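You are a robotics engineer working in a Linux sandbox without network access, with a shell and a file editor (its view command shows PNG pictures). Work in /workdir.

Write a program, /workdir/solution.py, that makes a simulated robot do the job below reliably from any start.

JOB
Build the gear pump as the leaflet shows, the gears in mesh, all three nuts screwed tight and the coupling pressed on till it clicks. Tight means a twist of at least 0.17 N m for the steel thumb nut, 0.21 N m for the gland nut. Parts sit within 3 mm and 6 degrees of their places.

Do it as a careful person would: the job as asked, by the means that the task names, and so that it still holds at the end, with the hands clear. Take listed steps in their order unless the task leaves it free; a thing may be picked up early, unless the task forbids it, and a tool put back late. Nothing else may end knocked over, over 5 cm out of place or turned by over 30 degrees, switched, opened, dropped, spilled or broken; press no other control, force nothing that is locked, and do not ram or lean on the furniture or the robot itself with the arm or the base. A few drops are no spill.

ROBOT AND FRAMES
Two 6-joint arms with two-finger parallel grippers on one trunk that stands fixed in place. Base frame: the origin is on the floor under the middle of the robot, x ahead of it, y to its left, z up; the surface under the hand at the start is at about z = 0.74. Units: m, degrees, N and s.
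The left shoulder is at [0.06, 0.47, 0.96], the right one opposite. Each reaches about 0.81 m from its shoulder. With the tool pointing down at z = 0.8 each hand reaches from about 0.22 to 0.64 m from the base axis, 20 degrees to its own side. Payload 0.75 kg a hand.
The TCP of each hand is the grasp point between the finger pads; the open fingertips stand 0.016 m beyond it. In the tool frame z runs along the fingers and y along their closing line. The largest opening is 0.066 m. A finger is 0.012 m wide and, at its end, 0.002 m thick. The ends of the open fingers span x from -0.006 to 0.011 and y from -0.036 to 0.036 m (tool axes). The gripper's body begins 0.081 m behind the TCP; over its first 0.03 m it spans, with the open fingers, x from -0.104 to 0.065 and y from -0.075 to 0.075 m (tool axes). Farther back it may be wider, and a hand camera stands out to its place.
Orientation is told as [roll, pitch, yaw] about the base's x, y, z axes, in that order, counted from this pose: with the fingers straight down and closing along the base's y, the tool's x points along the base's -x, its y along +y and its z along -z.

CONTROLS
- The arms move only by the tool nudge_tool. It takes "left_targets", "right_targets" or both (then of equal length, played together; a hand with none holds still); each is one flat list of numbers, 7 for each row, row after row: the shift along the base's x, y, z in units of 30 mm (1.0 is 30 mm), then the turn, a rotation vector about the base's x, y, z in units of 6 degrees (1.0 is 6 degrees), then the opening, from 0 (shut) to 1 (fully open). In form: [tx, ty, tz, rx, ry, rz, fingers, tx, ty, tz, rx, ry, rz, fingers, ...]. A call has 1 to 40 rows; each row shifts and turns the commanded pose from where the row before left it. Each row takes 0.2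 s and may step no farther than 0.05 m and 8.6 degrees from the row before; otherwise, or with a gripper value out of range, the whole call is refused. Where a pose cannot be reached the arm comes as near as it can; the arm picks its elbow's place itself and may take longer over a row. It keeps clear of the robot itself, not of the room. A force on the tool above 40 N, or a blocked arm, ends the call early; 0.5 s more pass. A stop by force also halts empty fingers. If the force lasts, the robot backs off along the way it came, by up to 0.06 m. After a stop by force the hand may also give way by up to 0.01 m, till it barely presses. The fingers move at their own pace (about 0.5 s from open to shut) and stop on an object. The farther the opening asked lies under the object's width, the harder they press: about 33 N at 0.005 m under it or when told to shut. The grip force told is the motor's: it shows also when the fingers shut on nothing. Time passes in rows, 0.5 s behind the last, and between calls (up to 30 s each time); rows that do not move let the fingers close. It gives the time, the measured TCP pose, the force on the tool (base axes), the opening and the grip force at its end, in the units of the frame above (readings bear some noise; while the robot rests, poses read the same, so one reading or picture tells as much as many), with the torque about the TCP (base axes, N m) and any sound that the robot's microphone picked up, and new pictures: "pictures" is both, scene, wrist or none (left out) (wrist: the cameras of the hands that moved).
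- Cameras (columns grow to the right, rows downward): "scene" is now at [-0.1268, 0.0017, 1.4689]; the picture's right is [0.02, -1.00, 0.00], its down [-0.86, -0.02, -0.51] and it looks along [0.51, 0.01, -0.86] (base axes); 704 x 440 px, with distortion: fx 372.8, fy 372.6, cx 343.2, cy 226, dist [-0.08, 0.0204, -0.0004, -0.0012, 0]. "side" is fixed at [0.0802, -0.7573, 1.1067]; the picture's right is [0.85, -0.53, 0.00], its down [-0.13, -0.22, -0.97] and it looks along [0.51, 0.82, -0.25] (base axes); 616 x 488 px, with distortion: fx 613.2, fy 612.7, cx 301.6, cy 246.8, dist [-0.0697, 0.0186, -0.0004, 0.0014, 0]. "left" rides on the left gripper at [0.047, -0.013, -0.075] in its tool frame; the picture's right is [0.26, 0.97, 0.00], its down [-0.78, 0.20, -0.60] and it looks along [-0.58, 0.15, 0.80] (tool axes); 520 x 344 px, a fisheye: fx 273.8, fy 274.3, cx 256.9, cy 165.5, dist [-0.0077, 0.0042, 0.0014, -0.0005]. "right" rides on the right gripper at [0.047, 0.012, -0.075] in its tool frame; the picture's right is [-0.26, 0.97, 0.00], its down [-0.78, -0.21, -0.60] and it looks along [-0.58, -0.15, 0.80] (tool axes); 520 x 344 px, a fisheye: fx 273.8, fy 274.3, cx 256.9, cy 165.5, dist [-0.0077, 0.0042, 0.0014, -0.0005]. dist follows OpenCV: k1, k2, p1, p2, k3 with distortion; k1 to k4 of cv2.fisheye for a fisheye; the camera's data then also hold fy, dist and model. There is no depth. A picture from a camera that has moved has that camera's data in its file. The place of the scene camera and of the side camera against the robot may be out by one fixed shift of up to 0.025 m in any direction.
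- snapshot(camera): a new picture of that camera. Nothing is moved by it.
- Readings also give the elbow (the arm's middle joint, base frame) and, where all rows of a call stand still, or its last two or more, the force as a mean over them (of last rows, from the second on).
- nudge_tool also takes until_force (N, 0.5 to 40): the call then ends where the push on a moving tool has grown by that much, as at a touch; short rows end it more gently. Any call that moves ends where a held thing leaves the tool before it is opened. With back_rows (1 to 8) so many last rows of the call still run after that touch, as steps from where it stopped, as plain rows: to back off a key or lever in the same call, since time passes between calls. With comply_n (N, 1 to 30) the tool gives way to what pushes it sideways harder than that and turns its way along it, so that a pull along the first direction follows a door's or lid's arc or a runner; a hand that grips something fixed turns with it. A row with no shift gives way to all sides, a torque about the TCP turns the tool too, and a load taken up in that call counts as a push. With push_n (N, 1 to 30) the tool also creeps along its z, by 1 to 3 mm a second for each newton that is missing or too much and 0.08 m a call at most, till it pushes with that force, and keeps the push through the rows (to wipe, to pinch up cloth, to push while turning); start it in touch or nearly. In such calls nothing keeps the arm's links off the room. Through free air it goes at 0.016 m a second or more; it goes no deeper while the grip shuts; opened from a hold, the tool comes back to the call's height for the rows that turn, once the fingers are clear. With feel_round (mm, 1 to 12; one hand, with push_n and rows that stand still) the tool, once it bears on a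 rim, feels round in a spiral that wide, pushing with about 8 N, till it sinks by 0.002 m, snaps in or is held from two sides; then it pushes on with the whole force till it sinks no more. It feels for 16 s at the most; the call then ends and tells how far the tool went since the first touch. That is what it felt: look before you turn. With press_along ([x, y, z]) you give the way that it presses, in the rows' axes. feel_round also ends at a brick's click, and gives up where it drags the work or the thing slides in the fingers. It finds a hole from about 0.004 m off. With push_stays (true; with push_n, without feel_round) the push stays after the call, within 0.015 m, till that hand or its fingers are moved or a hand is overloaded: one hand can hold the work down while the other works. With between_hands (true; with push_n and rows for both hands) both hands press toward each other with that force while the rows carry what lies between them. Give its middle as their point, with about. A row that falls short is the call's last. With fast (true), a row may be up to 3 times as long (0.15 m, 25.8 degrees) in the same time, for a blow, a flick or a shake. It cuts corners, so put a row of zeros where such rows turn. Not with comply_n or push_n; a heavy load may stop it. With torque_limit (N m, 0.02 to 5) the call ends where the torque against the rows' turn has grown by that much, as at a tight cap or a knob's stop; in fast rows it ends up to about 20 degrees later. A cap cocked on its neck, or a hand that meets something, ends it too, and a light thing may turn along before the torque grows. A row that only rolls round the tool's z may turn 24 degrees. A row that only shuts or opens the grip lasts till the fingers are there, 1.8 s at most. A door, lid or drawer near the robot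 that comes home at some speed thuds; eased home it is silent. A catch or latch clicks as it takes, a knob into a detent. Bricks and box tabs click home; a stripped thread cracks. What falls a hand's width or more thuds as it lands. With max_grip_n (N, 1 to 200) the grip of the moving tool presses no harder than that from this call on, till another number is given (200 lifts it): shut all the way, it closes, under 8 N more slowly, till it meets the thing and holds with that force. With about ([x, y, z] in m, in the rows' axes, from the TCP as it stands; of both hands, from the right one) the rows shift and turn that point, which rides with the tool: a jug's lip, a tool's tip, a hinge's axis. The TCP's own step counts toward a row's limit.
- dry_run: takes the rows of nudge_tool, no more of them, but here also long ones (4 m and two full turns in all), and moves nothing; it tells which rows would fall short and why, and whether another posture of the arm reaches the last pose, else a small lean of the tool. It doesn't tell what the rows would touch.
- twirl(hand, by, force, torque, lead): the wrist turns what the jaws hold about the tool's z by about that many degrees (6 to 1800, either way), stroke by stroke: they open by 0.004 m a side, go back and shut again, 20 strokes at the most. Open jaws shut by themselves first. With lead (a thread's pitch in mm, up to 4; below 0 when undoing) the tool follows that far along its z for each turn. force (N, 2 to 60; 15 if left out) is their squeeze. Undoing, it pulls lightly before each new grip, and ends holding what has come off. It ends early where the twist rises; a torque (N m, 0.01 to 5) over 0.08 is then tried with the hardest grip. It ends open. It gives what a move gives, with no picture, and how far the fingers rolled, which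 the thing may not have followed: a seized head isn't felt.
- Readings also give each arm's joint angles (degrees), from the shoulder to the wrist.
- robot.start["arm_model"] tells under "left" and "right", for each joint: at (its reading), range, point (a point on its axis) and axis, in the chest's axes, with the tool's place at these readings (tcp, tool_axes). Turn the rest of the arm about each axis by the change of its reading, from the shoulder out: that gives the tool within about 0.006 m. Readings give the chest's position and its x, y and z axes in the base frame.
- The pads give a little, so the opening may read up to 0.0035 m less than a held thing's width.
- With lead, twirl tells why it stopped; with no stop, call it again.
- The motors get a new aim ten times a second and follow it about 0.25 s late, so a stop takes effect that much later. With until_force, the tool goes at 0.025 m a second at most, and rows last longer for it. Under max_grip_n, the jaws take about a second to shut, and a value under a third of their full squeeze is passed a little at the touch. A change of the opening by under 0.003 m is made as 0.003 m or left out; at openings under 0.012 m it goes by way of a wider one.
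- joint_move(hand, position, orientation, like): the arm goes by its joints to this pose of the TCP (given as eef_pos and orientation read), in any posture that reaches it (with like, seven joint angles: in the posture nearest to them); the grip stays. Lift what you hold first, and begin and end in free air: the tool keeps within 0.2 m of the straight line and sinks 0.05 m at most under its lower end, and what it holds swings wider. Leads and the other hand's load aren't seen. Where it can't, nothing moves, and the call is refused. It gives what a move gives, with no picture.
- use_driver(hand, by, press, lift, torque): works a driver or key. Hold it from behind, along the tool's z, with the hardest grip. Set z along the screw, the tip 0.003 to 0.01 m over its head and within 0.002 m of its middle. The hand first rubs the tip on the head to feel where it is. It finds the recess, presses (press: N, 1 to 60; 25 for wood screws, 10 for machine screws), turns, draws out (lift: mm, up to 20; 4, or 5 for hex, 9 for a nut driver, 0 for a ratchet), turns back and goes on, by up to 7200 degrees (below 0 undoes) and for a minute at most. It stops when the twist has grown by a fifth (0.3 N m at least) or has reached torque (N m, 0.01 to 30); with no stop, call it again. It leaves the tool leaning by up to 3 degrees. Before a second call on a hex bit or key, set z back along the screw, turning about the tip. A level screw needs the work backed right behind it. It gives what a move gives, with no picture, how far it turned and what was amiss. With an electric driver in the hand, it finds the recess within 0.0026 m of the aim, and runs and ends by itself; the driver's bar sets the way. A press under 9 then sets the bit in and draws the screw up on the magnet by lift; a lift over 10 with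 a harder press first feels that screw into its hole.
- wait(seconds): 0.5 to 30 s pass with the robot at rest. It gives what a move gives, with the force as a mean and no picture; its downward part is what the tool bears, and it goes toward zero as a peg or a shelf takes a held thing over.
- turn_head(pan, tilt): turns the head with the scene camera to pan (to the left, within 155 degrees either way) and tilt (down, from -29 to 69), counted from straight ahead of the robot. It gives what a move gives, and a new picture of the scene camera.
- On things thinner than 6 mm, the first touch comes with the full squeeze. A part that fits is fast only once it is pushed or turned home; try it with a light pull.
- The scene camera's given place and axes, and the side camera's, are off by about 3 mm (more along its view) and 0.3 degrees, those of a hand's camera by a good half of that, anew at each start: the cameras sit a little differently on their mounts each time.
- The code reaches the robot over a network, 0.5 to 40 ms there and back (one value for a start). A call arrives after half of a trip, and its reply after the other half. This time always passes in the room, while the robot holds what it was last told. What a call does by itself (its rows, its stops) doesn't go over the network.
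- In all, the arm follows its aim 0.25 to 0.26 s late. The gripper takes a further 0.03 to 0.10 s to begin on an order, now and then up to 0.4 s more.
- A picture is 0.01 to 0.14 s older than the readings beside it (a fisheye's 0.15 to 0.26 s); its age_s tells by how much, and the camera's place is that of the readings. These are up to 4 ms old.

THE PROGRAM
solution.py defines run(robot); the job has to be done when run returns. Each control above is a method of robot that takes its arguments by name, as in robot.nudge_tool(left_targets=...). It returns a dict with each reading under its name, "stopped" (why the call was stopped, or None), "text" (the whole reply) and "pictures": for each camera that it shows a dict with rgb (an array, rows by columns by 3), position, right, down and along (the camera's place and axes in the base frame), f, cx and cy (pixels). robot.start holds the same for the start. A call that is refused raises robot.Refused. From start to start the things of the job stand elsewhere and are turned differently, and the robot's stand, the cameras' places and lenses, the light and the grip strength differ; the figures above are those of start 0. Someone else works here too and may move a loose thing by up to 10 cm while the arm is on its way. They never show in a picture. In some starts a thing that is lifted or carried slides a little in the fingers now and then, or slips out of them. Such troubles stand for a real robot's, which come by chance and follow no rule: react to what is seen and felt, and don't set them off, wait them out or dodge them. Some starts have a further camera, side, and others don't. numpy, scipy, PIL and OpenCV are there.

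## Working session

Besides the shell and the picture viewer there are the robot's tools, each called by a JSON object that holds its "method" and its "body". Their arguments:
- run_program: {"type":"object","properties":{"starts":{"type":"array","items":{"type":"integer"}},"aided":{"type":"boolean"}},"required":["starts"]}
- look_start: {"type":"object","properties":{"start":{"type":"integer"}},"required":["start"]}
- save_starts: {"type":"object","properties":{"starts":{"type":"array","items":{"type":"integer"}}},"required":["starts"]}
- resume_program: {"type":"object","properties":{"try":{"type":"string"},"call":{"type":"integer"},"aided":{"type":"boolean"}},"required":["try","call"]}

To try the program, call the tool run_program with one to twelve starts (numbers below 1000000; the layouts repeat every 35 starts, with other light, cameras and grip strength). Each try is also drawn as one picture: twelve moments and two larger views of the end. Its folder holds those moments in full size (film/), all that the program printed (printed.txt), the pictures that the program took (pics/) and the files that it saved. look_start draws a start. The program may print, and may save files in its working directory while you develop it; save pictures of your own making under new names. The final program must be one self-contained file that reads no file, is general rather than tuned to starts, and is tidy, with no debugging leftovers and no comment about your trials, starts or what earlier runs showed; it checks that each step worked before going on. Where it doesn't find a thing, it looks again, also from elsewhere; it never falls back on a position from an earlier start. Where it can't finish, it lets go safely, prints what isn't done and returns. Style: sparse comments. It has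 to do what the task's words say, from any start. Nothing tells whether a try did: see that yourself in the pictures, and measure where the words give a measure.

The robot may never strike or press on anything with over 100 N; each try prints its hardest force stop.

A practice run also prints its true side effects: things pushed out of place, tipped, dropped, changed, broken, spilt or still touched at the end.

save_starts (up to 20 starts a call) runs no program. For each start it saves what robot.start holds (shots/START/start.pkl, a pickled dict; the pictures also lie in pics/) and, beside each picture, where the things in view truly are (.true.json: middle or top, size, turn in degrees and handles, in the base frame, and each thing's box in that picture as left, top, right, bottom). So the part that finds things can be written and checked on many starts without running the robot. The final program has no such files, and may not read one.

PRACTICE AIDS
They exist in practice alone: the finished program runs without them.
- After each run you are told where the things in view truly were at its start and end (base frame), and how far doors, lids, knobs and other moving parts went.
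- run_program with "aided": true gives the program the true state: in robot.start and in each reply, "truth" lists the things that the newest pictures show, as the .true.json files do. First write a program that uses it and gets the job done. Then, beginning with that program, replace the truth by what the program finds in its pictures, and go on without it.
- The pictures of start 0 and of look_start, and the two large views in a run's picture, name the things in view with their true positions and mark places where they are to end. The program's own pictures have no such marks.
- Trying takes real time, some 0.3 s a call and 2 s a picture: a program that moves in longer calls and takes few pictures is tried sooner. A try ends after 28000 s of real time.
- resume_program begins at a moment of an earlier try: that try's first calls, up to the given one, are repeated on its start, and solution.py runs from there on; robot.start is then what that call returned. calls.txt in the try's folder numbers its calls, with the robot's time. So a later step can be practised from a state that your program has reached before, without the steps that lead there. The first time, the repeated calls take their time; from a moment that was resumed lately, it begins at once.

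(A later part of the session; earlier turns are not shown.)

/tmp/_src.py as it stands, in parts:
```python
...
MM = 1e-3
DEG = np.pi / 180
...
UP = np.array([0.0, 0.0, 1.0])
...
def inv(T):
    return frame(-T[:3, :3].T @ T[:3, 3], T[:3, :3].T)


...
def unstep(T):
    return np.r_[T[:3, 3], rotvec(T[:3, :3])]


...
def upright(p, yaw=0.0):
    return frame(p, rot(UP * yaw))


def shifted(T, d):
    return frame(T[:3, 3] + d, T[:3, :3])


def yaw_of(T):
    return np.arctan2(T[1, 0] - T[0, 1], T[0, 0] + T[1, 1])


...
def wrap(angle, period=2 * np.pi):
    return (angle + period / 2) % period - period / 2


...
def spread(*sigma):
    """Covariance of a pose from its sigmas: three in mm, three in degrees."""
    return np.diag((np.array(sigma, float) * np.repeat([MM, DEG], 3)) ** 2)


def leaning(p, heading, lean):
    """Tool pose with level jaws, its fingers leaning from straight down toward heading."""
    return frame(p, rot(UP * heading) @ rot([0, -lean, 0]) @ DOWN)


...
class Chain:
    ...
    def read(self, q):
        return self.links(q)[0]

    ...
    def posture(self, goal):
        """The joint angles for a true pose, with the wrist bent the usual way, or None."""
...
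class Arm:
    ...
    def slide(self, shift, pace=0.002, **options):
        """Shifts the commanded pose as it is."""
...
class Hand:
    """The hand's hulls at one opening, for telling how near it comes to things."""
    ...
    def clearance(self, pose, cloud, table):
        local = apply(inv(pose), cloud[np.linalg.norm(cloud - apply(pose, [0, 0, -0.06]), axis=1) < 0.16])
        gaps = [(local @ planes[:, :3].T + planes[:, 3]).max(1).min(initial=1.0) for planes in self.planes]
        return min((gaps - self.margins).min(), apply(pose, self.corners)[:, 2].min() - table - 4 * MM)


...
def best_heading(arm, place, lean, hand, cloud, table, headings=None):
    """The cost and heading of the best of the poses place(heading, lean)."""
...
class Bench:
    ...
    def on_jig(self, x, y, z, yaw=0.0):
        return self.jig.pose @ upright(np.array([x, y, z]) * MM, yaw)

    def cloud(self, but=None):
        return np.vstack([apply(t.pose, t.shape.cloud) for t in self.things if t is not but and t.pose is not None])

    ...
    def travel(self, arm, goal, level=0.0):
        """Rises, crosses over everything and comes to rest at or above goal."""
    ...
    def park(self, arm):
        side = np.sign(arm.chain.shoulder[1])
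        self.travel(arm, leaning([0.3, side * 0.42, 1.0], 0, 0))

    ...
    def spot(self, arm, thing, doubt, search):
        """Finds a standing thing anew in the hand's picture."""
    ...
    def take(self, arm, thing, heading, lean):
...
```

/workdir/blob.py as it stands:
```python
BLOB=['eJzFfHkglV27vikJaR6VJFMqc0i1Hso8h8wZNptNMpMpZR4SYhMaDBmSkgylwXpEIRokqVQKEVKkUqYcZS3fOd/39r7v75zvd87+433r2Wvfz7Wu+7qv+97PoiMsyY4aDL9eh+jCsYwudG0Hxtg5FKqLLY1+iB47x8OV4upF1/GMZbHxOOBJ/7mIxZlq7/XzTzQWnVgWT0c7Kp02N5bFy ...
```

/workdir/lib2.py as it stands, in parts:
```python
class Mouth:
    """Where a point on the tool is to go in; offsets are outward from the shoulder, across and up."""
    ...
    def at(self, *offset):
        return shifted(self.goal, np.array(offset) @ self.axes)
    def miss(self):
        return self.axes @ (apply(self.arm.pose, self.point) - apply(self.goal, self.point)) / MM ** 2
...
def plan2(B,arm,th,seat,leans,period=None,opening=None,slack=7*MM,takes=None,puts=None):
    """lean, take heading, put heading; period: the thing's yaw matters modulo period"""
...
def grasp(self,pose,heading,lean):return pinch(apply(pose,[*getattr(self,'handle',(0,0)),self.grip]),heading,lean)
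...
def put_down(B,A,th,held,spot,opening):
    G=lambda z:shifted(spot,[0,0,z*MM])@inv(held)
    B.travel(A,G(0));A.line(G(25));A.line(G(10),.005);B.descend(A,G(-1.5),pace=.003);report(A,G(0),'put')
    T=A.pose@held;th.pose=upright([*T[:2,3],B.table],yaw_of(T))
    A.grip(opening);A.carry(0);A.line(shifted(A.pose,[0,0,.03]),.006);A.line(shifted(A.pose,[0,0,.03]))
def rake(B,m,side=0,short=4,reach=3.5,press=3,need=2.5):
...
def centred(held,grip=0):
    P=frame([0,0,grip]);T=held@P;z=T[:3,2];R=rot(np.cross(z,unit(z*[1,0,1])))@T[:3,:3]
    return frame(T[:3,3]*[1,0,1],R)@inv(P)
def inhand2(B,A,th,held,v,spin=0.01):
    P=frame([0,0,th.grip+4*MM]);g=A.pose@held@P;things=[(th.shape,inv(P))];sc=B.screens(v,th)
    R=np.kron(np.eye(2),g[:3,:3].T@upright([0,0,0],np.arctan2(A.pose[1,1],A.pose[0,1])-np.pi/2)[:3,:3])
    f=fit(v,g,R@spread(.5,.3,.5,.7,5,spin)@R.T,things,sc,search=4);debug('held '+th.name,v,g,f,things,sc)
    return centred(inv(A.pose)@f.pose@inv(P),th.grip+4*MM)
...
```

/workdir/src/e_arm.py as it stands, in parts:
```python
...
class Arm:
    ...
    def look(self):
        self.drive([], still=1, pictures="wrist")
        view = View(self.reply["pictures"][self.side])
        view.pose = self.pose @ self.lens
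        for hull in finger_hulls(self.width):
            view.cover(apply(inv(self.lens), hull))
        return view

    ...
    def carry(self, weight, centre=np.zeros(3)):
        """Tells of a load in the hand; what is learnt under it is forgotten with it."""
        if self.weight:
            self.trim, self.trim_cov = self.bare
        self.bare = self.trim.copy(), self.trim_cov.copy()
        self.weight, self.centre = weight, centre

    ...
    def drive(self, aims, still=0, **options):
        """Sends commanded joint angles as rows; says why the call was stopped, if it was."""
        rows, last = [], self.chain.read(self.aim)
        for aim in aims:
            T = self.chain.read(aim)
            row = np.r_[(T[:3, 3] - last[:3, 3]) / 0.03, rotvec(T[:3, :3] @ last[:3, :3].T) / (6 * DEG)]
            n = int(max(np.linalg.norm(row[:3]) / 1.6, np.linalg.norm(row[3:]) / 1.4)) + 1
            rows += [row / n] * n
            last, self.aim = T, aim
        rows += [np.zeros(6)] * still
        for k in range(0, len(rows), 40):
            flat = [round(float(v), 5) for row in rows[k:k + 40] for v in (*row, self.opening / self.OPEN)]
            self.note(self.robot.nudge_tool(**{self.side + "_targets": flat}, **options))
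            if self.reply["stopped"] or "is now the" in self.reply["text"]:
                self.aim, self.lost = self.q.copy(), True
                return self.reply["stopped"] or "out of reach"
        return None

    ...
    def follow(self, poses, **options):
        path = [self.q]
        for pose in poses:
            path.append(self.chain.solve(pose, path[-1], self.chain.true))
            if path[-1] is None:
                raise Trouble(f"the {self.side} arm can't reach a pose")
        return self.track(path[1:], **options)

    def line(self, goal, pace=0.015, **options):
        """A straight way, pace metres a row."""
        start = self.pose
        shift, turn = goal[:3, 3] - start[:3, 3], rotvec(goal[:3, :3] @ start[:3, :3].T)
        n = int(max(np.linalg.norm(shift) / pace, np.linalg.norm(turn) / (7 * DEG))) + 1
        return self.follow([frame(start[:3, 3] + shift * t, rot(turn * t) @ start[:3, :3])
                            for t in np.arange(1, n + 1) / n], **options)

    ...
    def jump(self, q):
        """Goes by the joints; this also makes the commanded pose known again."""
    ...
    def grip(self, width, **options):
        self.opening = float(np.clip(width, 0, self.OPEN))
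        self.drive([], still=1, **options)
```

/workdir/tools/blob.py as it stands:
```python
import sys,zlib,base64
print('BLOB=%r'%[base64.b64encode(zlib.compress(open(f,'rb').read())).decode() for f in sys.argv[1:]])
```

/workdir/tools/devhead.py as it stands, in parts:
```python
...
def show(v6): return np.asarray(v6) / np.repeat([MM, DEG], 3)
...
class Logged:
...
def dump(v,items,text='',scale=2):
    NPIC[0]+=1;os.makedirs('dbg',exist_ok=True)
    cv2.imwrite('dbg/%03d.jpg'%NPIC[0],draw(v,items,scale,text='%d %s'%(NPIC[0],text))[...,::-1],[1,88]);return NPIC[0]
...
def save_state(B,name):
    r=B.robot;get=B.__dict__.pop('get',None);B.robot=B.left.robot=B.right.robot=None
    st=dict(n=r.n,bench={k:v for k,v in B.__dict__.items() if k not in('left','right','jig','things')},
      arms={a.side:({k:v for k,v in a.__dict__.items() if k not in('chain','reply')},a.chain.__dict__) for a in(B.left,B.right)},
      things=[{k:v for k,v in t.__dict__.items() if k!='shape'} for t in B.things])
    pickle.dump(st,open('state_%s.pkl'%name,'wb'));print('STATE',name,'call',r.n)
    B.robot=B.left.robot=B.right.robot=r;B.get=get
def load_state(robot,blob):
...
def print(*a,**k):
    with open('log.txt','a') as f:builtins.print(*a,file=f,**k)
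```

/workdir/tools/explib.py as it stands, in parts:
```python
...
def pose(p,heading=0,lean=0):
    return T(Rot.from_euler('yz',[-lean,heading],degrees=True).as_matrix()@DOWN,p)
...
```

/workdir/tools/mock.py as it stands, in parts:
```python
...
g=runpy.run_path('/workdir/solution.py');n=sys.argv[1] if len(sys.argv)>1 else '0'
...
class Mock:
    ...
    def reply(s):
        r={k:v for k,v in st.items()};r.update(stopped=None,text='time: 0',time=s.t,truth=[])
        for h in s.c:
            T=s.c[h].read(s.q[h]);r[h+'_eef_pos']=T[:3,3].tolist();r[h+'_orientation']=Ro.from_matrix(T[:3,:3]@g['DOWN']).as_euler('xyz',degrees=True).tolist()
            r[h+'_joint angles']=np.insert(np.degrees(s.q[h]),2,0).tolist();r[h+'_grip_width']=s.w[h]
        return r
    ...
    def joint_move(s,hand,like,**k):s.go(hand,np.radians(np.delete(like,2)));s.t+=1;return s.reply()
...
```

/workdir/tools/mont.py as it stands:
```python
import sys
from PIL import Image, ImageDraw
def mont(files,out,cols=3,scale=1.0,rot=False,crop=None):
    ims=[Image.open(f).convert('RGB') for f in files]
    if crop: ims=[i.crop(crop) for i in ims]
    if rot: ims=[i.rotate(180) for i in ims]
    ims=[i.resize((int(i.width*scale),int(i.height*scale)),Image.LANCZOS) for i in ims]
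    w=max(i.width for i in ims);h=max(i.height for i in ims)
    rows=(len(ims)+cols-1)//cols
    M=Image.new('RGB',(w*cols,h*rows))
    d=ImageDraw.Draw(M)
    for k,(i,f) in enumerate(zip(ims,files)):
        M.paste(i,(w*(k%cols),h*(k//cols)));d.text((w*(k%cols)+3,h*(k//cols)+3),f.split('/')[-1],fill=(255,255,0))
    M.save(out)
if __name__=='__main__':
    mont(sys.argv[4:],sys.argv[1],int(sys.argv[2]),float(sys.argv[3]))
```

```bash
cd /workdir; cat runs/038_start0/log.txt | cut -c1-330
```

```text
  turn   #360 t532 [ 0.2  0.4 -1. ] h -85.4 F [-18.   9.   3.] M [0.04, -0.4, 0.12] 20.3 (-160.0, [0.812, 0.832])
  turn   #364 t541 [ 0.1 -2.9  1. ] h -85.2 F [-14.   8.   3.] M [0.17, -0.29, 0.06] 20.6 (107.0, [0.812, 0.832])
  turn   #368 t551 [ 0.  -1.5 -0.7] h -85.7 F [-18.   9.   4.] M [0.12, -0.34, 0.09] 20.6 (15.0, [0.812, 0.832])
  turn   #372 t562 [ 0.1 -2.3  0.4] h -85.4 F [-15.   8.   4.] M [0.11, -0.28, 0.0] 20.6 (-81.0, [0.812, 0.832])
  turn   #376 t572 [-0.1 -2.5  0.1] h -85.4 F [-13.   6.   3.] M [0.1, -0.27, 0.01] 20.9 (-177.0, [0.811, 0.831])
  turn   #380 t583 [-0.1 -0.9 -0.6] h -85.4 F [-17.  10.   4.] M [-0.07, -0.21, 0.07] 20.6 (84.0, [0.811, 0.831])
  turn   #384 t593 [ 0.2 -2.3 -0.6] h -85.9 F [-17.   9.   2.] M [0.1, -0.38, 0.13] 20.3 (-13.0, [0.811, 0.831])
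  turn   #388 t603 [ 0.1 -1.7 -0.7] h -85.1 F [-16.   8.   3.] M [-0.05, -0.16, 0.12] 20.6 (-105.0, [0.811, 0.831])
  turn   #392 t613 [ 0.1 -2.1 -0.1] h -85.3 F [-16.   9.   3.] M [0.14, -0.31, 0.06] 20.9 (159.0, [0.81, 0.83])
  turn   #396 t623 [ 0.1 -2.8 -1. ] h -85.3 F [-13.   6.   2.] M [0.1, -0.31, 0.1] 20.6 (55.0, [0.81, 0.83])
  turn   #400 t633 [ 0.  -1.8 -0.3] h -85.3 F [-16.   9.   3.] M [0.1, -0.34, 0.07] 20.3 (-43.0, [0.81, 0.83])
  turn   #404 t642 [-0.1 -2.3 -1.4] h -85.3 F [-15.   7.   3.] M [0.07, -0.27, 0.1] 20.6 (-134.0, [0.81, 0.83])
  turn   #408 t651 [ 0.1 -1.3 -0.9] h -85.1 F [-17.   9.   4.] M [0.17, -0.18, 0.04] 20.9 (130.0, [0.809, 0.829])
  turn   #412 t660 [ 0.  -2.4 -1.6] h -85.1 F [-17.  10.   4.] M [0.0, -0.2, 0.09] 20.6 (28.0, [0.809, 0.829])
  turn   #416 t670 [-0.  -1.7 -1.7] h -85.2 F [-19.  10.   4.] M [0.01, -0.26, 0.13] 20.3 (-70.0, [0.809, 0.829])
  turn   #420 t678 [ 0.1 -3.2 -0.8] h -85.4 F [-16.   8.   3.] M [0.17, -0.28, 0.09] 20.3 (-164.0, [0.808, 0.828])
  turn   #424 t687 [ 0.1 -3.7 -1. ] h -85.3 F [-15.   7.   2.] M [-0.08, -0.25, 0.15] 20.6 (91.0, [0.808, 0.828])
  turn   #428 t696 [ 0.3 -3.3 -1.3] h -83.9 F [-15.   8.   2.] M [0.12, -0.19, 0.27] 20.9 (2.0, [0.808, 0.828])
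  turn   #432 t705 [ 0.7 -5.7 -0.8] h -83.7 F [-11.   4.   1.] M [0.11, -0.19, 0.39] 20.3 (-4.0, [0.808, 0.828])
  turn   #436 t714 [ 0.7 -4.4 -1. ] h -83.8 F [-14.   7.   2.] M [0.09, -0.23, 0.34] 20.6 (-5.0, [0.808, 0.828])
  turn   #440 t722 [ 0.4 -3.7  0.3] h -83.9 F [-14.   7.   3.] M [-0.08, -0.1, 0.39] 20.3 (-5.0, [0.808, 0.828])
  turn   #444 t732 [ 0.3 -3.1 -0.4] h -83.7 F [-13.   6.   2.] M [0.13, -0.23, 0.32] 20.6 (-6.0, [0.808, 0.828])
  turn   #448 t740 [ 0.7 -5.1 -0.2] h -84.0 F [-14.   6.   2.] M [-0.07, -0.23, 0.41] 20.3 (-7.0, [0.808, 0.828])
  turn   #452 t748 [ 0.2 -2.4 -0.8] h -83.7 F [-14.   7.   2.] M [0.09, -0.2, 0.26] 20.6 (-7.0, [0.808, 0.828])
  turn   #456 t757 [ 0.2 -3.1 -0.4] h -83.9 F [-13.   5.   2.] M [0.07, -0.24, 0.28] 20.3 (-8.0, [0.808, 0.828])
  turn   #460 t766 [ 0.1 -2.9 -0.5] h -84.0 F [-14.   7.   3.] M [0.1, -0.21, 0.24] 20.6 (-9.0, [0.808, 0.828])
  turn   #464 t776 [ 0.  -2.5 -1.1] h -83.9 F [-14.   7.   2.] M [0.11, -0.18, 0.2] 20.6 (-9.0, [0.808, 0.828])
  turn   #468 t786 [ 0.2 -2.9  0.1] h -84.1 F [-15.   7.   3.] M [0.05, -0.22, 0.21] 20.6 (-10.0, [0.808, 0.828])
  turn   #472 t795 [ 0.1 -1.8 -0.6] h -84.3 F [-13.   7.   0.] M [0.09, -0.25, 0.23] 20.6 (-10.0, [0.808, 0.828])
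  turn   #476 t805 [ 0.3 -3.6 -0.2] h -84.4 F [-16.   7.   2.] M [-0.04, -0.26, 0.28] 20.3 (-11.0, [0.808, 0.828])
  rest   #480 t811 [ 0.4  0.1 -0.3] h 10.3 F [-12.  12.   2.] M [-0.2, -0.18, -0.16] 20.6 (-11.0, [0.808, 0.828])
  back   #483 t815 [ 0.4 -0.   0.5] h 9.8 F [ 6. -6. -2.] M [-0.06, -0.29, -0.19] 20.6 (-11.0, [0.808, 0.828])
STATE snug call 483
   # 484 nudge_tool stopped in row 5 (left hand): the torque grew by the amount asked; the commanded pose is now the measured one | stopped in row 5 (left hand): the torque grew by the amount asked; the commanded pose is now the measured one
  lim 0.2 #484 t818 [0.6 0.2 0.7] h 2.6 F [-7.  9.  1.] M [-0.12, -0.25, -0.24] 20.3 (-11.0, [0.808, 0.828])
  hold   #485 t819 [0.6 0.2 0.7] h 2.6 F [-7.  8.  0.] M [-0.11, -0.22, -0.18] 20.3 (-11.0, [0.808, 0.828])
  back   #489 t823 [ 4.8 -3.2 15.4] h 10.6 F [-11.  12.   1.] M [-0.14, -0.11, -0.09] 0.0 (-11.0, [0.808, 0.828])
  lim 0.25 #490 t828 [ 5.2 -1.5 15.7] h -18.9 F [ 12. -10.  -5.] M [0.17, 0.07, 0.09] 0.0 (-11.0, [0.808, 0.828])
  hold   #491 t829 [ 5.1 -1.5 15.9] h -18.8 F [ 12. -11.  -5.] M [0.23, 0.1, 0.02] 0.0 (-11.0, [0.808, 0.828])
  back   #495 t833 [ 6.4 -0.8 17.7] h 10.6 F [-4.  4.  2.] M [-0.01, 0.07, 0.08] 0.0 (-11.0, [0.808, 0.828])
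  lim 0.3 #496 t837 [ 4.5 -2.8 16.5] h -19.0 F [ 7. -8. -5.] M [-0.09, -0.13, -0.07] 0.0 (-11.0, [0.808, 0.828])
  hold   #497 t838 [ 4.5 -2.1 16.2] h -19.1 F [ 8. -8. -5.] M [0.19, 0.08, 0.04] 0.0 (-11.0, [0.808, 0.828])
  back   #501 t843 [ 5.4 -2.4 17.2] h 10.8 F [-11.  12.   1.] M [-0.15, -0.09, -0.11] 0.0 (-11.0, [0.808, 0.828])
  lim 0.4 #502 t846 [ 4.8 -3.2 16.5] h -18.7 F [ 11. -11.  -5.] M [0.17, 0.08, 0.06] 0.0 (-11.0, [0.808, 0.828])
  hold   #503 t848 [ 4.6 -3.1 16.6] h -18.7 F [ 11. -11.  -5.] M [0.2, 0.05, 0.09] 0.0 (-11.0, [0.808, 0.828])
  back   #507 t852 [ 4.1 -1.9 17.1] h 10.5 F [-2.  2.  2.] M [0.18, 0.05, 0.08] 0.0 (-11.0, [0.808, 0.828])
  lim 0.5 #508 t856 [ 4.  -3.4 17.5] h -18.9 F [ 11. -11.  -4.] M [0.18, 0.07, 0.07] 0.0 (-11.0, [0.808, 0.828])
  hold   #509 t857 [ 3.9 -3.3 17.8] h -18.9 F [ 10. -10.  -4.] M [0.18, 0.04, 0.05] 0.0 (-11.0, [0.808, 0.828])
  back   #513 t861 [ 4.6 -1.4 17.7] h 10.7 F [-10.  11.   1.] M [-0.18, -0.06, -0.09] 0.0 (-11.0, [0.808, 0.828])
  lim 0.7 #514 t865 [ 5.4 -3.  17.9] h -18.8 F [ 12. -12.  -5.] M [0.19, 0.04, 0.05] 0.0 (-11.0, [0.808, 0.828])
  hold   #515 t866 [ 5.3 -3.  18.1] h -18.8 F [ 11. -11.  -4.] M [0.21, 0.05, 0.06] 0.0 (-11.0, [0.808, 0.828])
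  back   #519 t871 [ 5.6 -2.  18.2] h 10.7 F [-9. 10.  1.] M [-0.19, -0.01, -0.08] 0.0 (-11.0, [0.808, 0.828])
  lim None #520 t875 [ 5.8 -4.2 17.7] h -18.8 F [ 11. -11.  -4.] M [0.21, 0.06, 0.04] 0.0 (-11.0, [0.808, 0.828])
  hold   #521 t876 [ 5.6 -4.3 18. ] h -18.8 F [ 12. -11.  -5.] M [0.2, 0.06, 0.08] 0.0 (-11.0, [0.808, 0.828])
  back   #525 t880 [ 4.5 -3.  17.8] h 10.5 F [-9.  9.  2.] M [-0.11, -0.06, -0.11] 0.0 (-11.0, [0.808, 0.828])
```

```bash
cd /workdir
python3 - <<'E'
s=open('/workdir/src/e_arm.py').read()
s=s.replace('''                self.aim, self.lost = self.q.copy(), True
                return self.reply["stopped"] or "out of reach"
''','''                stopped = self.reply["stopped"] or "out of reach"
                self.jump(self.q)
                return stopped
''')
open('/workdir/src/e_arm.py','w').write(s)
E
grep -h "shut" runs/0{17,18,19,20,21,22,23}_*/log.txt runs/032*/log.txt 2>/dev/null | awk '{print $NF}' | sort | uniq -c | head -40
cat >> lib3.py <<'E'
def heading_of(T):return np.arctan2(T[1,1],T[0,1])-np.pi/2
def nut_truth(robot,name,at):
    T=[t for t in robot.last.get('truth',[]) if name in t['name']]
    if not T:return 'unseen'
    t=min(T,key=lambda t:np.linalg.norm(np.array(t['centre'])-at));return ((np.array(t['centre'])-at)[:2]/MM).round(0).tolist(),t['yaw'],t['tilt'],(np.array(t['foot_top_z'])/MM-740).round(0).tolist()
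def fetch(B,A,th,lean,weight=.3):
    c,h=best_heading(A,lambda h,a:th.grasp(th.pose,h,a),lean,Hand(th.width+.016),B.cloud(th),B.table);print(th.name,c,h/DEG)
    held=centred(B.take(A,th,h,lean),th.grip);A.carry(weight,held[:3,3])
    A.line(shifted(A.pose,[0,0,.02]),.004);A.line(shifted(A.pose,[0,0,.03]),.015);th.pose=None
    return inhand2(B,A,th,held,A.look())
E
cat > exp25.py <<'E'
def run(robot):
    robot=Logged(robot);B=load_state(robot,BLOB);L,R=B.left,B.right;QUIET[0]=0
    th=B.get('thumb')[0];A=L;lean=38*DEG;h1,h2=-10*DEG,-85*DEG;S=B.on_jig(0,54,80);z=68
    def about(h,z):return th.grasp(B.on_jig(0,54,z),h,lean)
    def say(tag):
        print(f'  {tag:6s} #{robot.n} t{A.reply["time"]:.0f}',((A.pose[:3,3]-about(heading_of(A.pose),z)[:3,3])/MM).round(1),'h',round(heading_of(A.pose)/DEG,1),'F',A.force.round(0),'M',A.reply[A.side+'_moment'],round(A.width/MM,1),nut_truth(robot,'thumb',S[:3,3]))
    def turn(limit,pace=8,far=None):
        h=heading_of(A.pose);e=h2 if far is None else max(h2,h-far*DEG)
        return A.follow([about(a,z) for a in np.linspace(h,e,int((h-e)/DEG/pace)+2)[1:]],free=False,**(dict(torque_limit=limit) if limit else {}))
    def back():
        A.grip(.03)
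        h=heading_of(A.pose);A.follow([about(a,z) for a in [*np.linspace(h,h1+8*DEG,int(abs(h1-h)/DEG/7.5)+3)[1:],h1+4*DEG,h1]]);A.grip(0)
    for limit in(.2,.25,.3,.35,.4,.5):
        back();say('back');turn(limit,1.5,24);say('lim %s'%limit)
    A.grip(.03);A.line(shifted(A.pose,[0,0,.03]),.006);A.carry(0);th.pose=B.on_jig(0,54,68);dump(A.look(),[]);say('done')
    th=B.get('seal')[0];lean=38*DEG;h=-40*DEG;held=fetch(B,A,th,lean,.05)
    S=B.on_jig(0,12.5,112,yaw_of(leaning([0,0,0],h,lean)@held))
    mouth=lambda:Mouth(A,S@inv(held),held[:3,3])
    B.travel(A,mouth().at(-3,0,35),B.table+.18);A.line(mouth().at(-3,0,20),.008);A.line(mouth().at(-3,0,10),.004);v=A.look();held=inhand2(B,A,th,held,v)
    m=mouth();ok=rake(B,m,short=2.5,reach=2.5,need=1.5);dump(A.look(),[]);m.say('in');print(nut_truth(robot,'seal',S[:3,3]))
    if not ok:return
    for d in(-10,-18,-26,-32,-37):
        w=m.miss();A.line(m.at(*w[:2],d),.002,free=False);dump(A.look(),[]);m.say('down%d'%d);print(nut_truth(robot,'seal',S[:3,3]))
    A.grip(.024);A.line(shifted(A.pose,[0,0,.004]),.004);A.line(shifted(A.pose,-A.pose[:3,2]*.03),.01);dump(A.look(),[]);print(nut_truth(robot,'seal',S[:3,3]))
    save_state(B,'seal')
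E
python3 tools/blob.py runs/038_start0/state_snug.pkl > blob.py; ./mk.sh blob.py lib1.py lib2.py lib3.py exp25.py; python3 tools/mock.py 0; tail -5 /tmp/mock/log.txt
```

```text
      1 33.3
unseen
   down-37 #541 [ -4.4   0.2 -37.5] [0. 0. 0.] -0.0
unseen
unseen
STATE seal call 545
```

{"method": "resume_program", "body": {"try": "038_start0", "call": 483, "aided": true}}

```text
start 0: the program ran to its end; ended at 922 s after 64 calls; force stops 0; side effects: none; picture: runs/039_start0/film.png
truly, at the start (base frame, m): dowel pin middle [0.585, 0.25, 0.76], turned -90.0 degrees; dowel pin middle [0.585, 0.202, 0.76], turned -90.0 degrees; carbon bush middle [0.416, 0.087, 0.747], turned -119.0 degrees; carbon bush middle [0.363, 0.126, 0.747], turned -54.0 degrees; gear case middle [0.494, -0.177, 0.748], turned -93.0 degrees; drive gear middle [0.585, 0.364, 0.785], turned -79.0 degrees; idler gear middle [0.585, 0.304, 0.766], turned -79.0 degrees; pump cover middle [0.658, -0.192, 0.752], turned -77.0 degrees; shaft seal middle [0.473, 0.183, 0.747], turned -88.0 degrees; steel thumb nut middle [0.388, -0.088, 0.75], turned -84.0 degrees; steel thumb nut middle [0.313, -0.071, 0.75], turned -68.0 degrees; gland nut middle [0.362, -0.218, 0.75], turned -69.0 degrees; shaft coupling middle [0.389, 0.285, 0.752], turned -64.0 degrees
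truly, at the end (base frame, m): gear case middle [0.575, 0.031, 0.79], turned -90.0 degrees; drive gear middle [0.576, 0.043, 0.811], turned -156.0 degrees; pump cover middle [0.576, 0.031, 0.81], turned -90.0 degrees; shaft seal middle [0.575, 0.043, 0.824], turned -11.0 degrees; steel thumb nut middle [0.575, 0.084, 0.818], turned -15.0 degrees; steel thumb nut middle [0.313, -0.071, 0.75], turned -68.0 degrees; gland nut middle [0.362, -0.218, 0.75], turned -69.0 degrees; shaft coupling middle [0.389, 0.285, 0.752], turned -64.0 degrees; gear pump leaflet middle [0.759, 0.129, 0.873], turned -86.0 degrees
```

```bash
cd /workdir; cat runs/039_start0/log.txt | cut -c1-230; python3 tools/mont.py pics/m.png 3 0.6 runs/039_start0/dbg/00[14679].jpg runs/039_start0/dbg/01[0-3].jpg
```

```text
  back   #486 t818 [ 1.5 -0.4  0.9] h -9.7 F [ 9. -8. -1.] M [-0.21, 0.03, -0.11] 20.9 ([0.0, 0.0], -11.0, 0, [68.0, 88.0])
  lim 0.2 #487 t823 [ 0.4 -0.3  0.7] h -32.3 F [10. -8. -1.] M [0.28, 0.14, 0.29] 20.6 ([0.0, 0.0], -11.0, 0, [68.0, 88.0])
  back   #490 t827 [-0.1 -0.1 -0.1] h -9.9 F [ 12. -11.  -2.] M [0.19, 0.07, 0.14] 20.9 ([0.0, 0.0], -12.0, 0, [68.0, 88.0])
  lim 0.25 #491 t832 [-0.1 -0.   0.1] h -32.9 F [10. -8.  0.] M [0.33, 0.05, 0.31] 20.6 ([0.0, 0.0], -12.0, 0, [68.0, 88.0])
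  back   #494 t836 [-0.5 -0.3 -0.8] h -9.9 F [ 11. -11.  -2.] M [0.25, 0.17, 0.23] 20.9 ([0.0, 0.0], -12.0, 0, [68.0, 88.0])
  lim 0.3 #495 t840 [ 0.1  0.1 -0.8] h -32.7 F [ 5. -4.  0.] M [-0.05, -0.32, 0.29] 20.6 ([0.0, 0.0], -13.0, 0, [68.0, 88.0])
  back   #498 t844 [-0.7 -0.1 -0.4] h -9.9 F [ 6. -5. -3.] M [-0.13, -0.23, -0.11] 20.9 ([0.0, 0.0], -13.0, 0, [68.0, 88.0])
  lim 0.35 #499 t850 [-0.4  0.1 -0.4] h -32.7 F [ 6. -6. -0.] M [-0.03, -0.32, 0.21] 20.6 ([0.0, 0.0], -13.0, 0, [68.0, 88.0])
  back   #502 t854 [-1.8  0.1 -1.2] h -10.0 F [ 7. -5. -3.] M [-0.05, -0.26, -0.11] 20.9 ([0.0, 0.0], -14.0, 0, [68.0, 88.0])
  lim 0.4 #503 t861 [-0.6  0.5 -1.2] h -32.4 F [10. -7. -0.] M [0.08, 0.07, 0.23] 20.3 ([0.0, 0.0], -14.0, 0, [68.0, 88.0])
  back   #506 t865 [-1.   0.1 -1.2] h -9.8 F [ 9. -8. -2.] M [0.14, -0.16, 0.07] 20.6 ([0.0, 0.0], -14.0, 0, [68.0, 88.0])
  lim 0.5 #507 t869 [-0.3  0.3 -1.2] h -32.7 F [ 14. -10.  -1.] M [0.24, 0.14, 0.21] 20.3 ([0.0, 0.0], -15.0, 0, [68.0, 88.0])
  done   #510 t873 [-3.6 -1.3 27.4] h -33.5 F [ 1. -1. -6.] M [-0.08, -0.19, 0.01] 30.4 ([0.0, 0.0], -15.0, 0, [68.0, 88.0])
shaft seal 0.27937272306691663 -107.0057673743096
   fit shaft seal [ 0.72 -0.17 -0.2   0.01 -0.02  0.13] 0.91 69 pic 2
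   fit shaft seal [-0.23  0.18 -0.01  0.02 -0.02  0.02] 0.81 75 pic 3
   fit shaft seal [ 0.01 -0.02  0.25  0.02 -0.04 -0.08] 0.76 70 pic 4
  shut     #520 t886 [-3.74 -2.24 -3.48] [ 0.39  0.41 -0.29] F [-2.  1.  4.] w 13.9 32.8
   fit held shaft seal [-0.15 -0.75  1.48  4.02 -1.17  0.06] 0.72 38 pic 5
   fit held shaft seal [ 0.26  0.    0.14 -2.41  0.98 -0.01] 0.73 38 pic 6
   near   #529 [-2.3 -3.8  3.5] [-0.1  0.  -0.3] 1.0
   land   #530 [-1.6 -2.3 -0.4] [-0.1  0.1 -0.3] 6.0
   rake   #531 [-0.2 -1.8 -0.6] [-0.2 -0.2 -0.5] 7.0
   rake   #532 [ 0.1  1.6 -8.4] [ 0.1  0.3 -0.3] 1.0
   in     #533 [ 0.1  1.6 -8.5] [ 0.1  0.3 -0.3] 2.0
([0.0, 2.0], -20.0, 1, [104.0, 118.0])
   down-10 #535 [ 0.9  0.1 -9.2] [-0.2  0.1 -0.3] 1.0
([0.0, 1.0], -19.0, 2, [103.0, 118.0])
   down-18 #537 [  0.4   0.3 -18.1] [-0.2  0.1  0.1] 3.0
([0.0, 1.0], -19.0, 2, [94.0, 109.0])
   down-26 #539 [  0.2   0.6 -25.6] [-0.   0.1  0.1] 4.0
([0.0, 1.0], -19.0, 2, [87.0, 101.0])
   down-32 #541 [  1.3   0.4 -29.5] [-0.2 -0.3 -0.2] 6.0
([0.0, 1.0], -19.0, 2, [83.0, 97.0])
   down-37 #543 [  2.2   0.6 -29.7] [-0.3 -0.5  0. ] 10.0
([1.0, 1.0], -19.0, 2, [83.0, 97.0])
([0.0, 1.0], -11.0, 0, [77.0, 91.0])
STATE seal call 547
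```

View /workdir/pics/m.png

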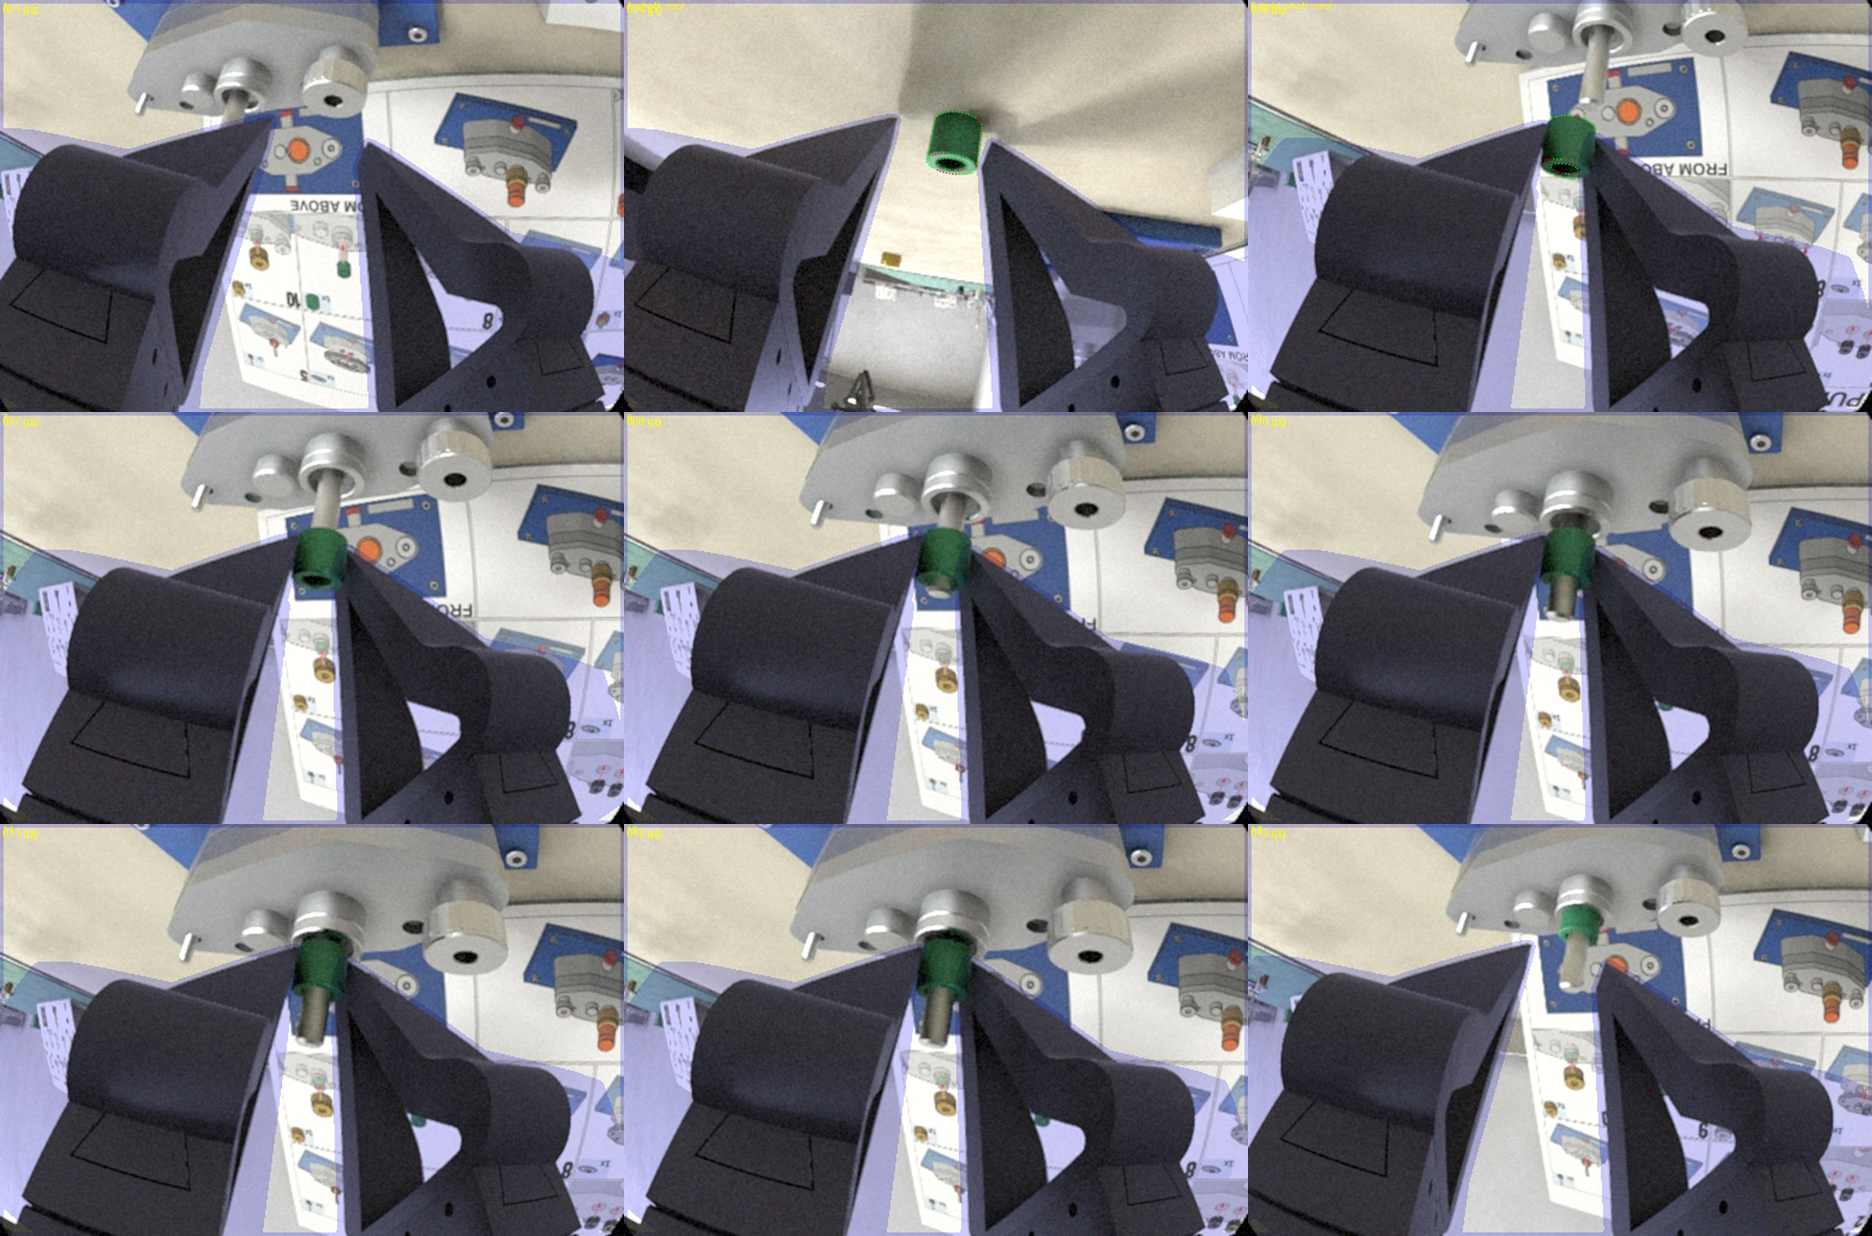

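```bash
cd /workdir
cat >> lib3.py <<'E'
def sweep(B,A,th,seats,lean,gap=1.5):
    """widest range of headings for turning"""
    toward=seats[0][:3,3]-A.chain.shoulder;mid=np.arctan2(toward[1],toward[0]);hand=Hand(th.width+8*MM);cloud=B.cloud(th);ok=[]
    hs=mid+np.arange(-55,56,5)*DEG
    for h in hs:
        good=True
        for S in seats:
            G=th.grasp(S,h,lean);q=A.chain.posture(G)
            good=good and q is not None and q[2]>44*DEG and q[4]>20*DEG and hand.clearance(G,cloud,B.table)>gap*MM
        ok.append(good)
    lab,n=ndimage.label(ok);k=np.nonzero(lab==1+np.argmax([(lab==i+1).sum() for i in range(n)]))[0]
    return hs[k[-1]],hs[k[0]]
def screw(B,A,th,y,z,lean,h1,h2,most=40,slips=6,floor=60):
    robot=B.robot;at=B.on_jig(0,y,0)[:3,3]
    def about(h,z):return th.grasp(B.on_jig(0,y,z),h,lean)
    def arc(a,b,z0,z1):return [about(a+(b-a)*t,z0+(z1-z0)*t) for t in np.linspace(0,1,int(abs(b-a)/DEG/7.8)+2)[1:]]
    def say(tag):
        print(f'  {tag:6s} #{robot.n} t{A.reply["time"]:.0f}',((A.pose[:3,3]-about(heading_of(A.pose),z)[:3,3])/MM).round(1),'lag',round(wrap(heading_of(A.pose)-h2)/DEG,1),'F',A.force.round(0),'M',A.reply[A.side+'_moment'],round(A.width/MM,1),A.squeeze,nut_truth(robot,th.name,at))
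    stuck=0
    for k in range(most):
        A.follow(arc(wrap(heading_of(A.pose)),h2,z-.3,z-1),free=False,pictures='wrist');say('turn')
        stuck+=wrap(heading_of(A.pose)-h2)>.6*DEG
        A.grip(th.width+8*MM)
        if k%4==0 or stuck:
            th.pose=B.on_jig(0,y,z);B.spot(A,th,spread(1,1,2,.5,.5,.01),5);print('     seen',show(unstep(inv(B.on_jig(0,y,0))@th.pose)))
        if stuck>=slips:break
        if not stuck:z=max(floor,z-(h1-h2)/2/np.pi)
        A.follow(arc(h2,h1,z,z));A.grip(0)
    A.line(shifted(A.pose,UP*.008-A.pose[:3,2]*.03),.008);th.pose=B.on_jig(0,y,z)
def free_spot(B,th):
    cloud=B.cloud(th)[:,:2];g=np.mgrid[.3:.5:.01,-.1:.16:.01].reshape(2,-1).T
    gap=np.array([np.linalg.norm(cloud-p,axis=1).min() for p in g]);far=np.maximum(*(np.linalg.norm(g-a.chain.shoulder[:2],axis=1) for a in(B.left,B.right)))
    return upright([*g[np.argmax(np.minimum(gap,.06)-.5*np.maximum(far,.6))],B.table])
def relay(B,A,th):
    S=free_spot(B,th);c,(lean,h1,h2)=plan2(B,A,th,S,(25,30,35,40));print('relay',S[:2,3],c,lean/DEG,h1/DEG,h2/DEG)
    held=centred(B.take(A,th,h1,lean),th.grip);A.carry(.8,held[:3,3]);A.line(shifted(A.pose,[0,0,.02]),.004);th.pose=None
    S=upright(S[:3,3],yaw_of(leaning([0,0,0],h2,lean)@held));put_down(B,A,th,held,S,th.width+.012);B.park(A)
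E
cat > exp26.py <<'E'
def run(robot):
    robot=Logged(robot);B=load_state(robot,BLOB);L,R=B.left,B.right;QUIET[0]=0
    B.get('seal')[0].pose=B.on_jig(0,12.5,77);B.get('drive')[0].pose=B.on_jig(0,12.5,30)
    B.park(L)
    A=R;th=B.get('thumb')[1];th.grip=7*MM;lean=42*DEG
    h1,h2=sweep(B,A,th,[B.on_jig(0,-54,z) for z in(68,75)],lean);print('range',h1/DEG,h2/DEG)
    held=fetch(B,A,th,lean,.5)
    S=B.on_jig(0,-54,80,yaw_of(leaning([0,0,0],(h1+h2)/2,lean)@held))
    mouth=lambda:Mouth(A,S@inv(held),held[:3,3])
    B.travel(A,mouth().at(-3,0,45),B.table+.16);A.line(mouth().at(-3,0,22),.008);A.line(mouth().at(-3,0,10),.004);v=A.look();held=inhand2(B,A,th,held,v)
    m=mouth();ok=rake(B,m,short=2.5,reach=2.5,need=1.5);dump(A.look(),[]);m.say('in');print(nut_truth(robot,'thumb',S[:3,3]))
    if not ok:return
    screw(B,A,th,-54,74,lean,h1,h2,floor=68);A.carry(0);save_state(B,'nuts')
    th=B.get('gland')[0];th.grip=10*MM;relay(B,R,th);save_state(B,'relayed')
    A=L;lean=40*DEG;held=fetch(B,A,th,lean,.8)
    S=B.on_jig(0,12.5,95,yaw_of(leaning([0,0,0],-40*DEG,lean)@held))
    mouth=lambda:Mouth(A,S@inv(held),held[:3,3])
    B.travel(A,mouth().at(-3,0,45),B.table+.18);A.line(mouth().at(-2.5,0,28),.008);v=A.look();held=inhand2(B,A,th,held,v);m=mouth()
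    for d in(18,10,5,0,-4):
        A.line(m.at(-2.5,0,d),.003,free=d>6);m.say('down%d'%d)
    dump(A.look(),[]);print(nut_truth(robot,'gland',S[:3,3]))
    for k in range(4):
        if m.miss()[2]<-4:break
        A.slide(np.array([1.5,-.5*m.miss()[1],-.4])@m.axes,.0004);m.say('rake')
    for d in(-10,-16,-22):
        w=m.miss();A.line(m.at(*w[:2]*.5,d),.002,free=False);dump(A.look(),[]);m.say('down%d'%d);print(nut_truth(robot,'gland',S[:3,3]))
        if m.miss()[2]>d+4:break
    save_state(B,'gland_on')
E
python3 tools/blob.py runs/039_start0/state_seal.pkl > blob.py; ./mk.sh blob.py lib1.py lib2.py lib3.py exp26.py; python3 tools/mock.py 0; grep -E "range|relay|STATE|down" /tmp/mock/log.txt
```

```text
range 75.90591102225268 5.905911022252684
STATE nuts call 741
relay [ 0.3  -0.08] 0.22144105994394359 25.0 -32.192844671985426 -13.660714099670468
STATE relayed call 762
   down18 #779 [-3.  -0.9 17.2] [ 0.1 -0.  -0.2] -0.0
   down10 #780 [-2.9 -1.3  9.4] [-0.1  0.1  0. ] -0.0
   down5  #781 [-2.8 -1.   4.6] [ 0.1 -0.1 -0.2] -0.0
   down0  #782 [-2.8 -0.9 -0.4] [ 0.   0.  -0.1] -0.0
   down-4 #783 [-2.  -1.2 -3.3] [-0.1 -0.1 -0.1] -0.0
   down-10 #787 [-0.3 -0.2 -9.2] [-0.1 -0.1  0.1] -0.0
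   down-16 #789 [ -0.1  -0.2 -15.8] [ 0.  -0.1 -0.1] -0.0
   down-22 #791 [  0.7  -0.5 -21. ] [-0.2 -0.1 -0. ] -0.0
STATE gland_on call 791
```

{"method": "resume_program", "body": {"try": "039_start0", "call": 547, "aided": true}}

```text
start 0: the program ran to its end; ended at 1307 s after 236 calls; force stops 0; side effects: none; picture: runs/040_start0/film.png
truly, at the start (base frame, m): dowel pin middle [0.585, 0.25, 0.76], turned -90.0 degrees; dowel pin middle [0.585, 0.202, 0.76], turned -90.0 degrees; carbon bush middle [0.416, 0.087, 0.747], turned -119.0 degrees; carbon bush middle [0.363, 0.126, 0.747], turned -54.0 degrees; gear case middle [0.494, -0.177, 0.748], turned -93.0 degrees; drive gear middle [0.585, 0.364, 0.785], turned -79.0 degrees; idler gear middle [0.585, 0.304, 0.766], turned -79.0 degrees; pump cover middle [0.658, -0.192, 0.752], turned -77.0 degrees; shaft seal middle [0.473, 0.183, 0.747], turned -88.0 degrees; steel thumb nut middle [0.388, -0.088, 0.75], turned -84.0 degrees; steel thumb nut middle [0.313, -0.071, 0.75], turned -68.0 degrees; gland nut middle [0.362, -0.218, 0.75], turned -69.0 degrees; shaft coupling middle [0.389, 0.285, 0.752], turned -64.0 degrees
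truly, at the end (base frame, m): gear case middle [0.575, 0.031, 0.79], turned -90.0 degrees; drive gear middle [0.576, 0.043, 0.811], turned -156.0 degrees; pump cover middle [0.576, 0.031, 0.81], turned -90.0 degrees; shaft seal middle [0.575, 0.043, 0.824], turned -11.0 degrees; steel thumb nut middle [0.575, 0.084, 0.818], turned -14.0 degrees; steel thumb nut middle [0.575, -0.024, 0.818], turned -39.0 degrees; gland nut middle [0.361, -0.219, 0.75], turned -77.0 degrees; shaft coupling middle [0.389, 0.285, 0.752], turned -64.0 degrees; gear pump leaflet middle [0.759, 0.129, 0.873], turned -86.0 degrees
```

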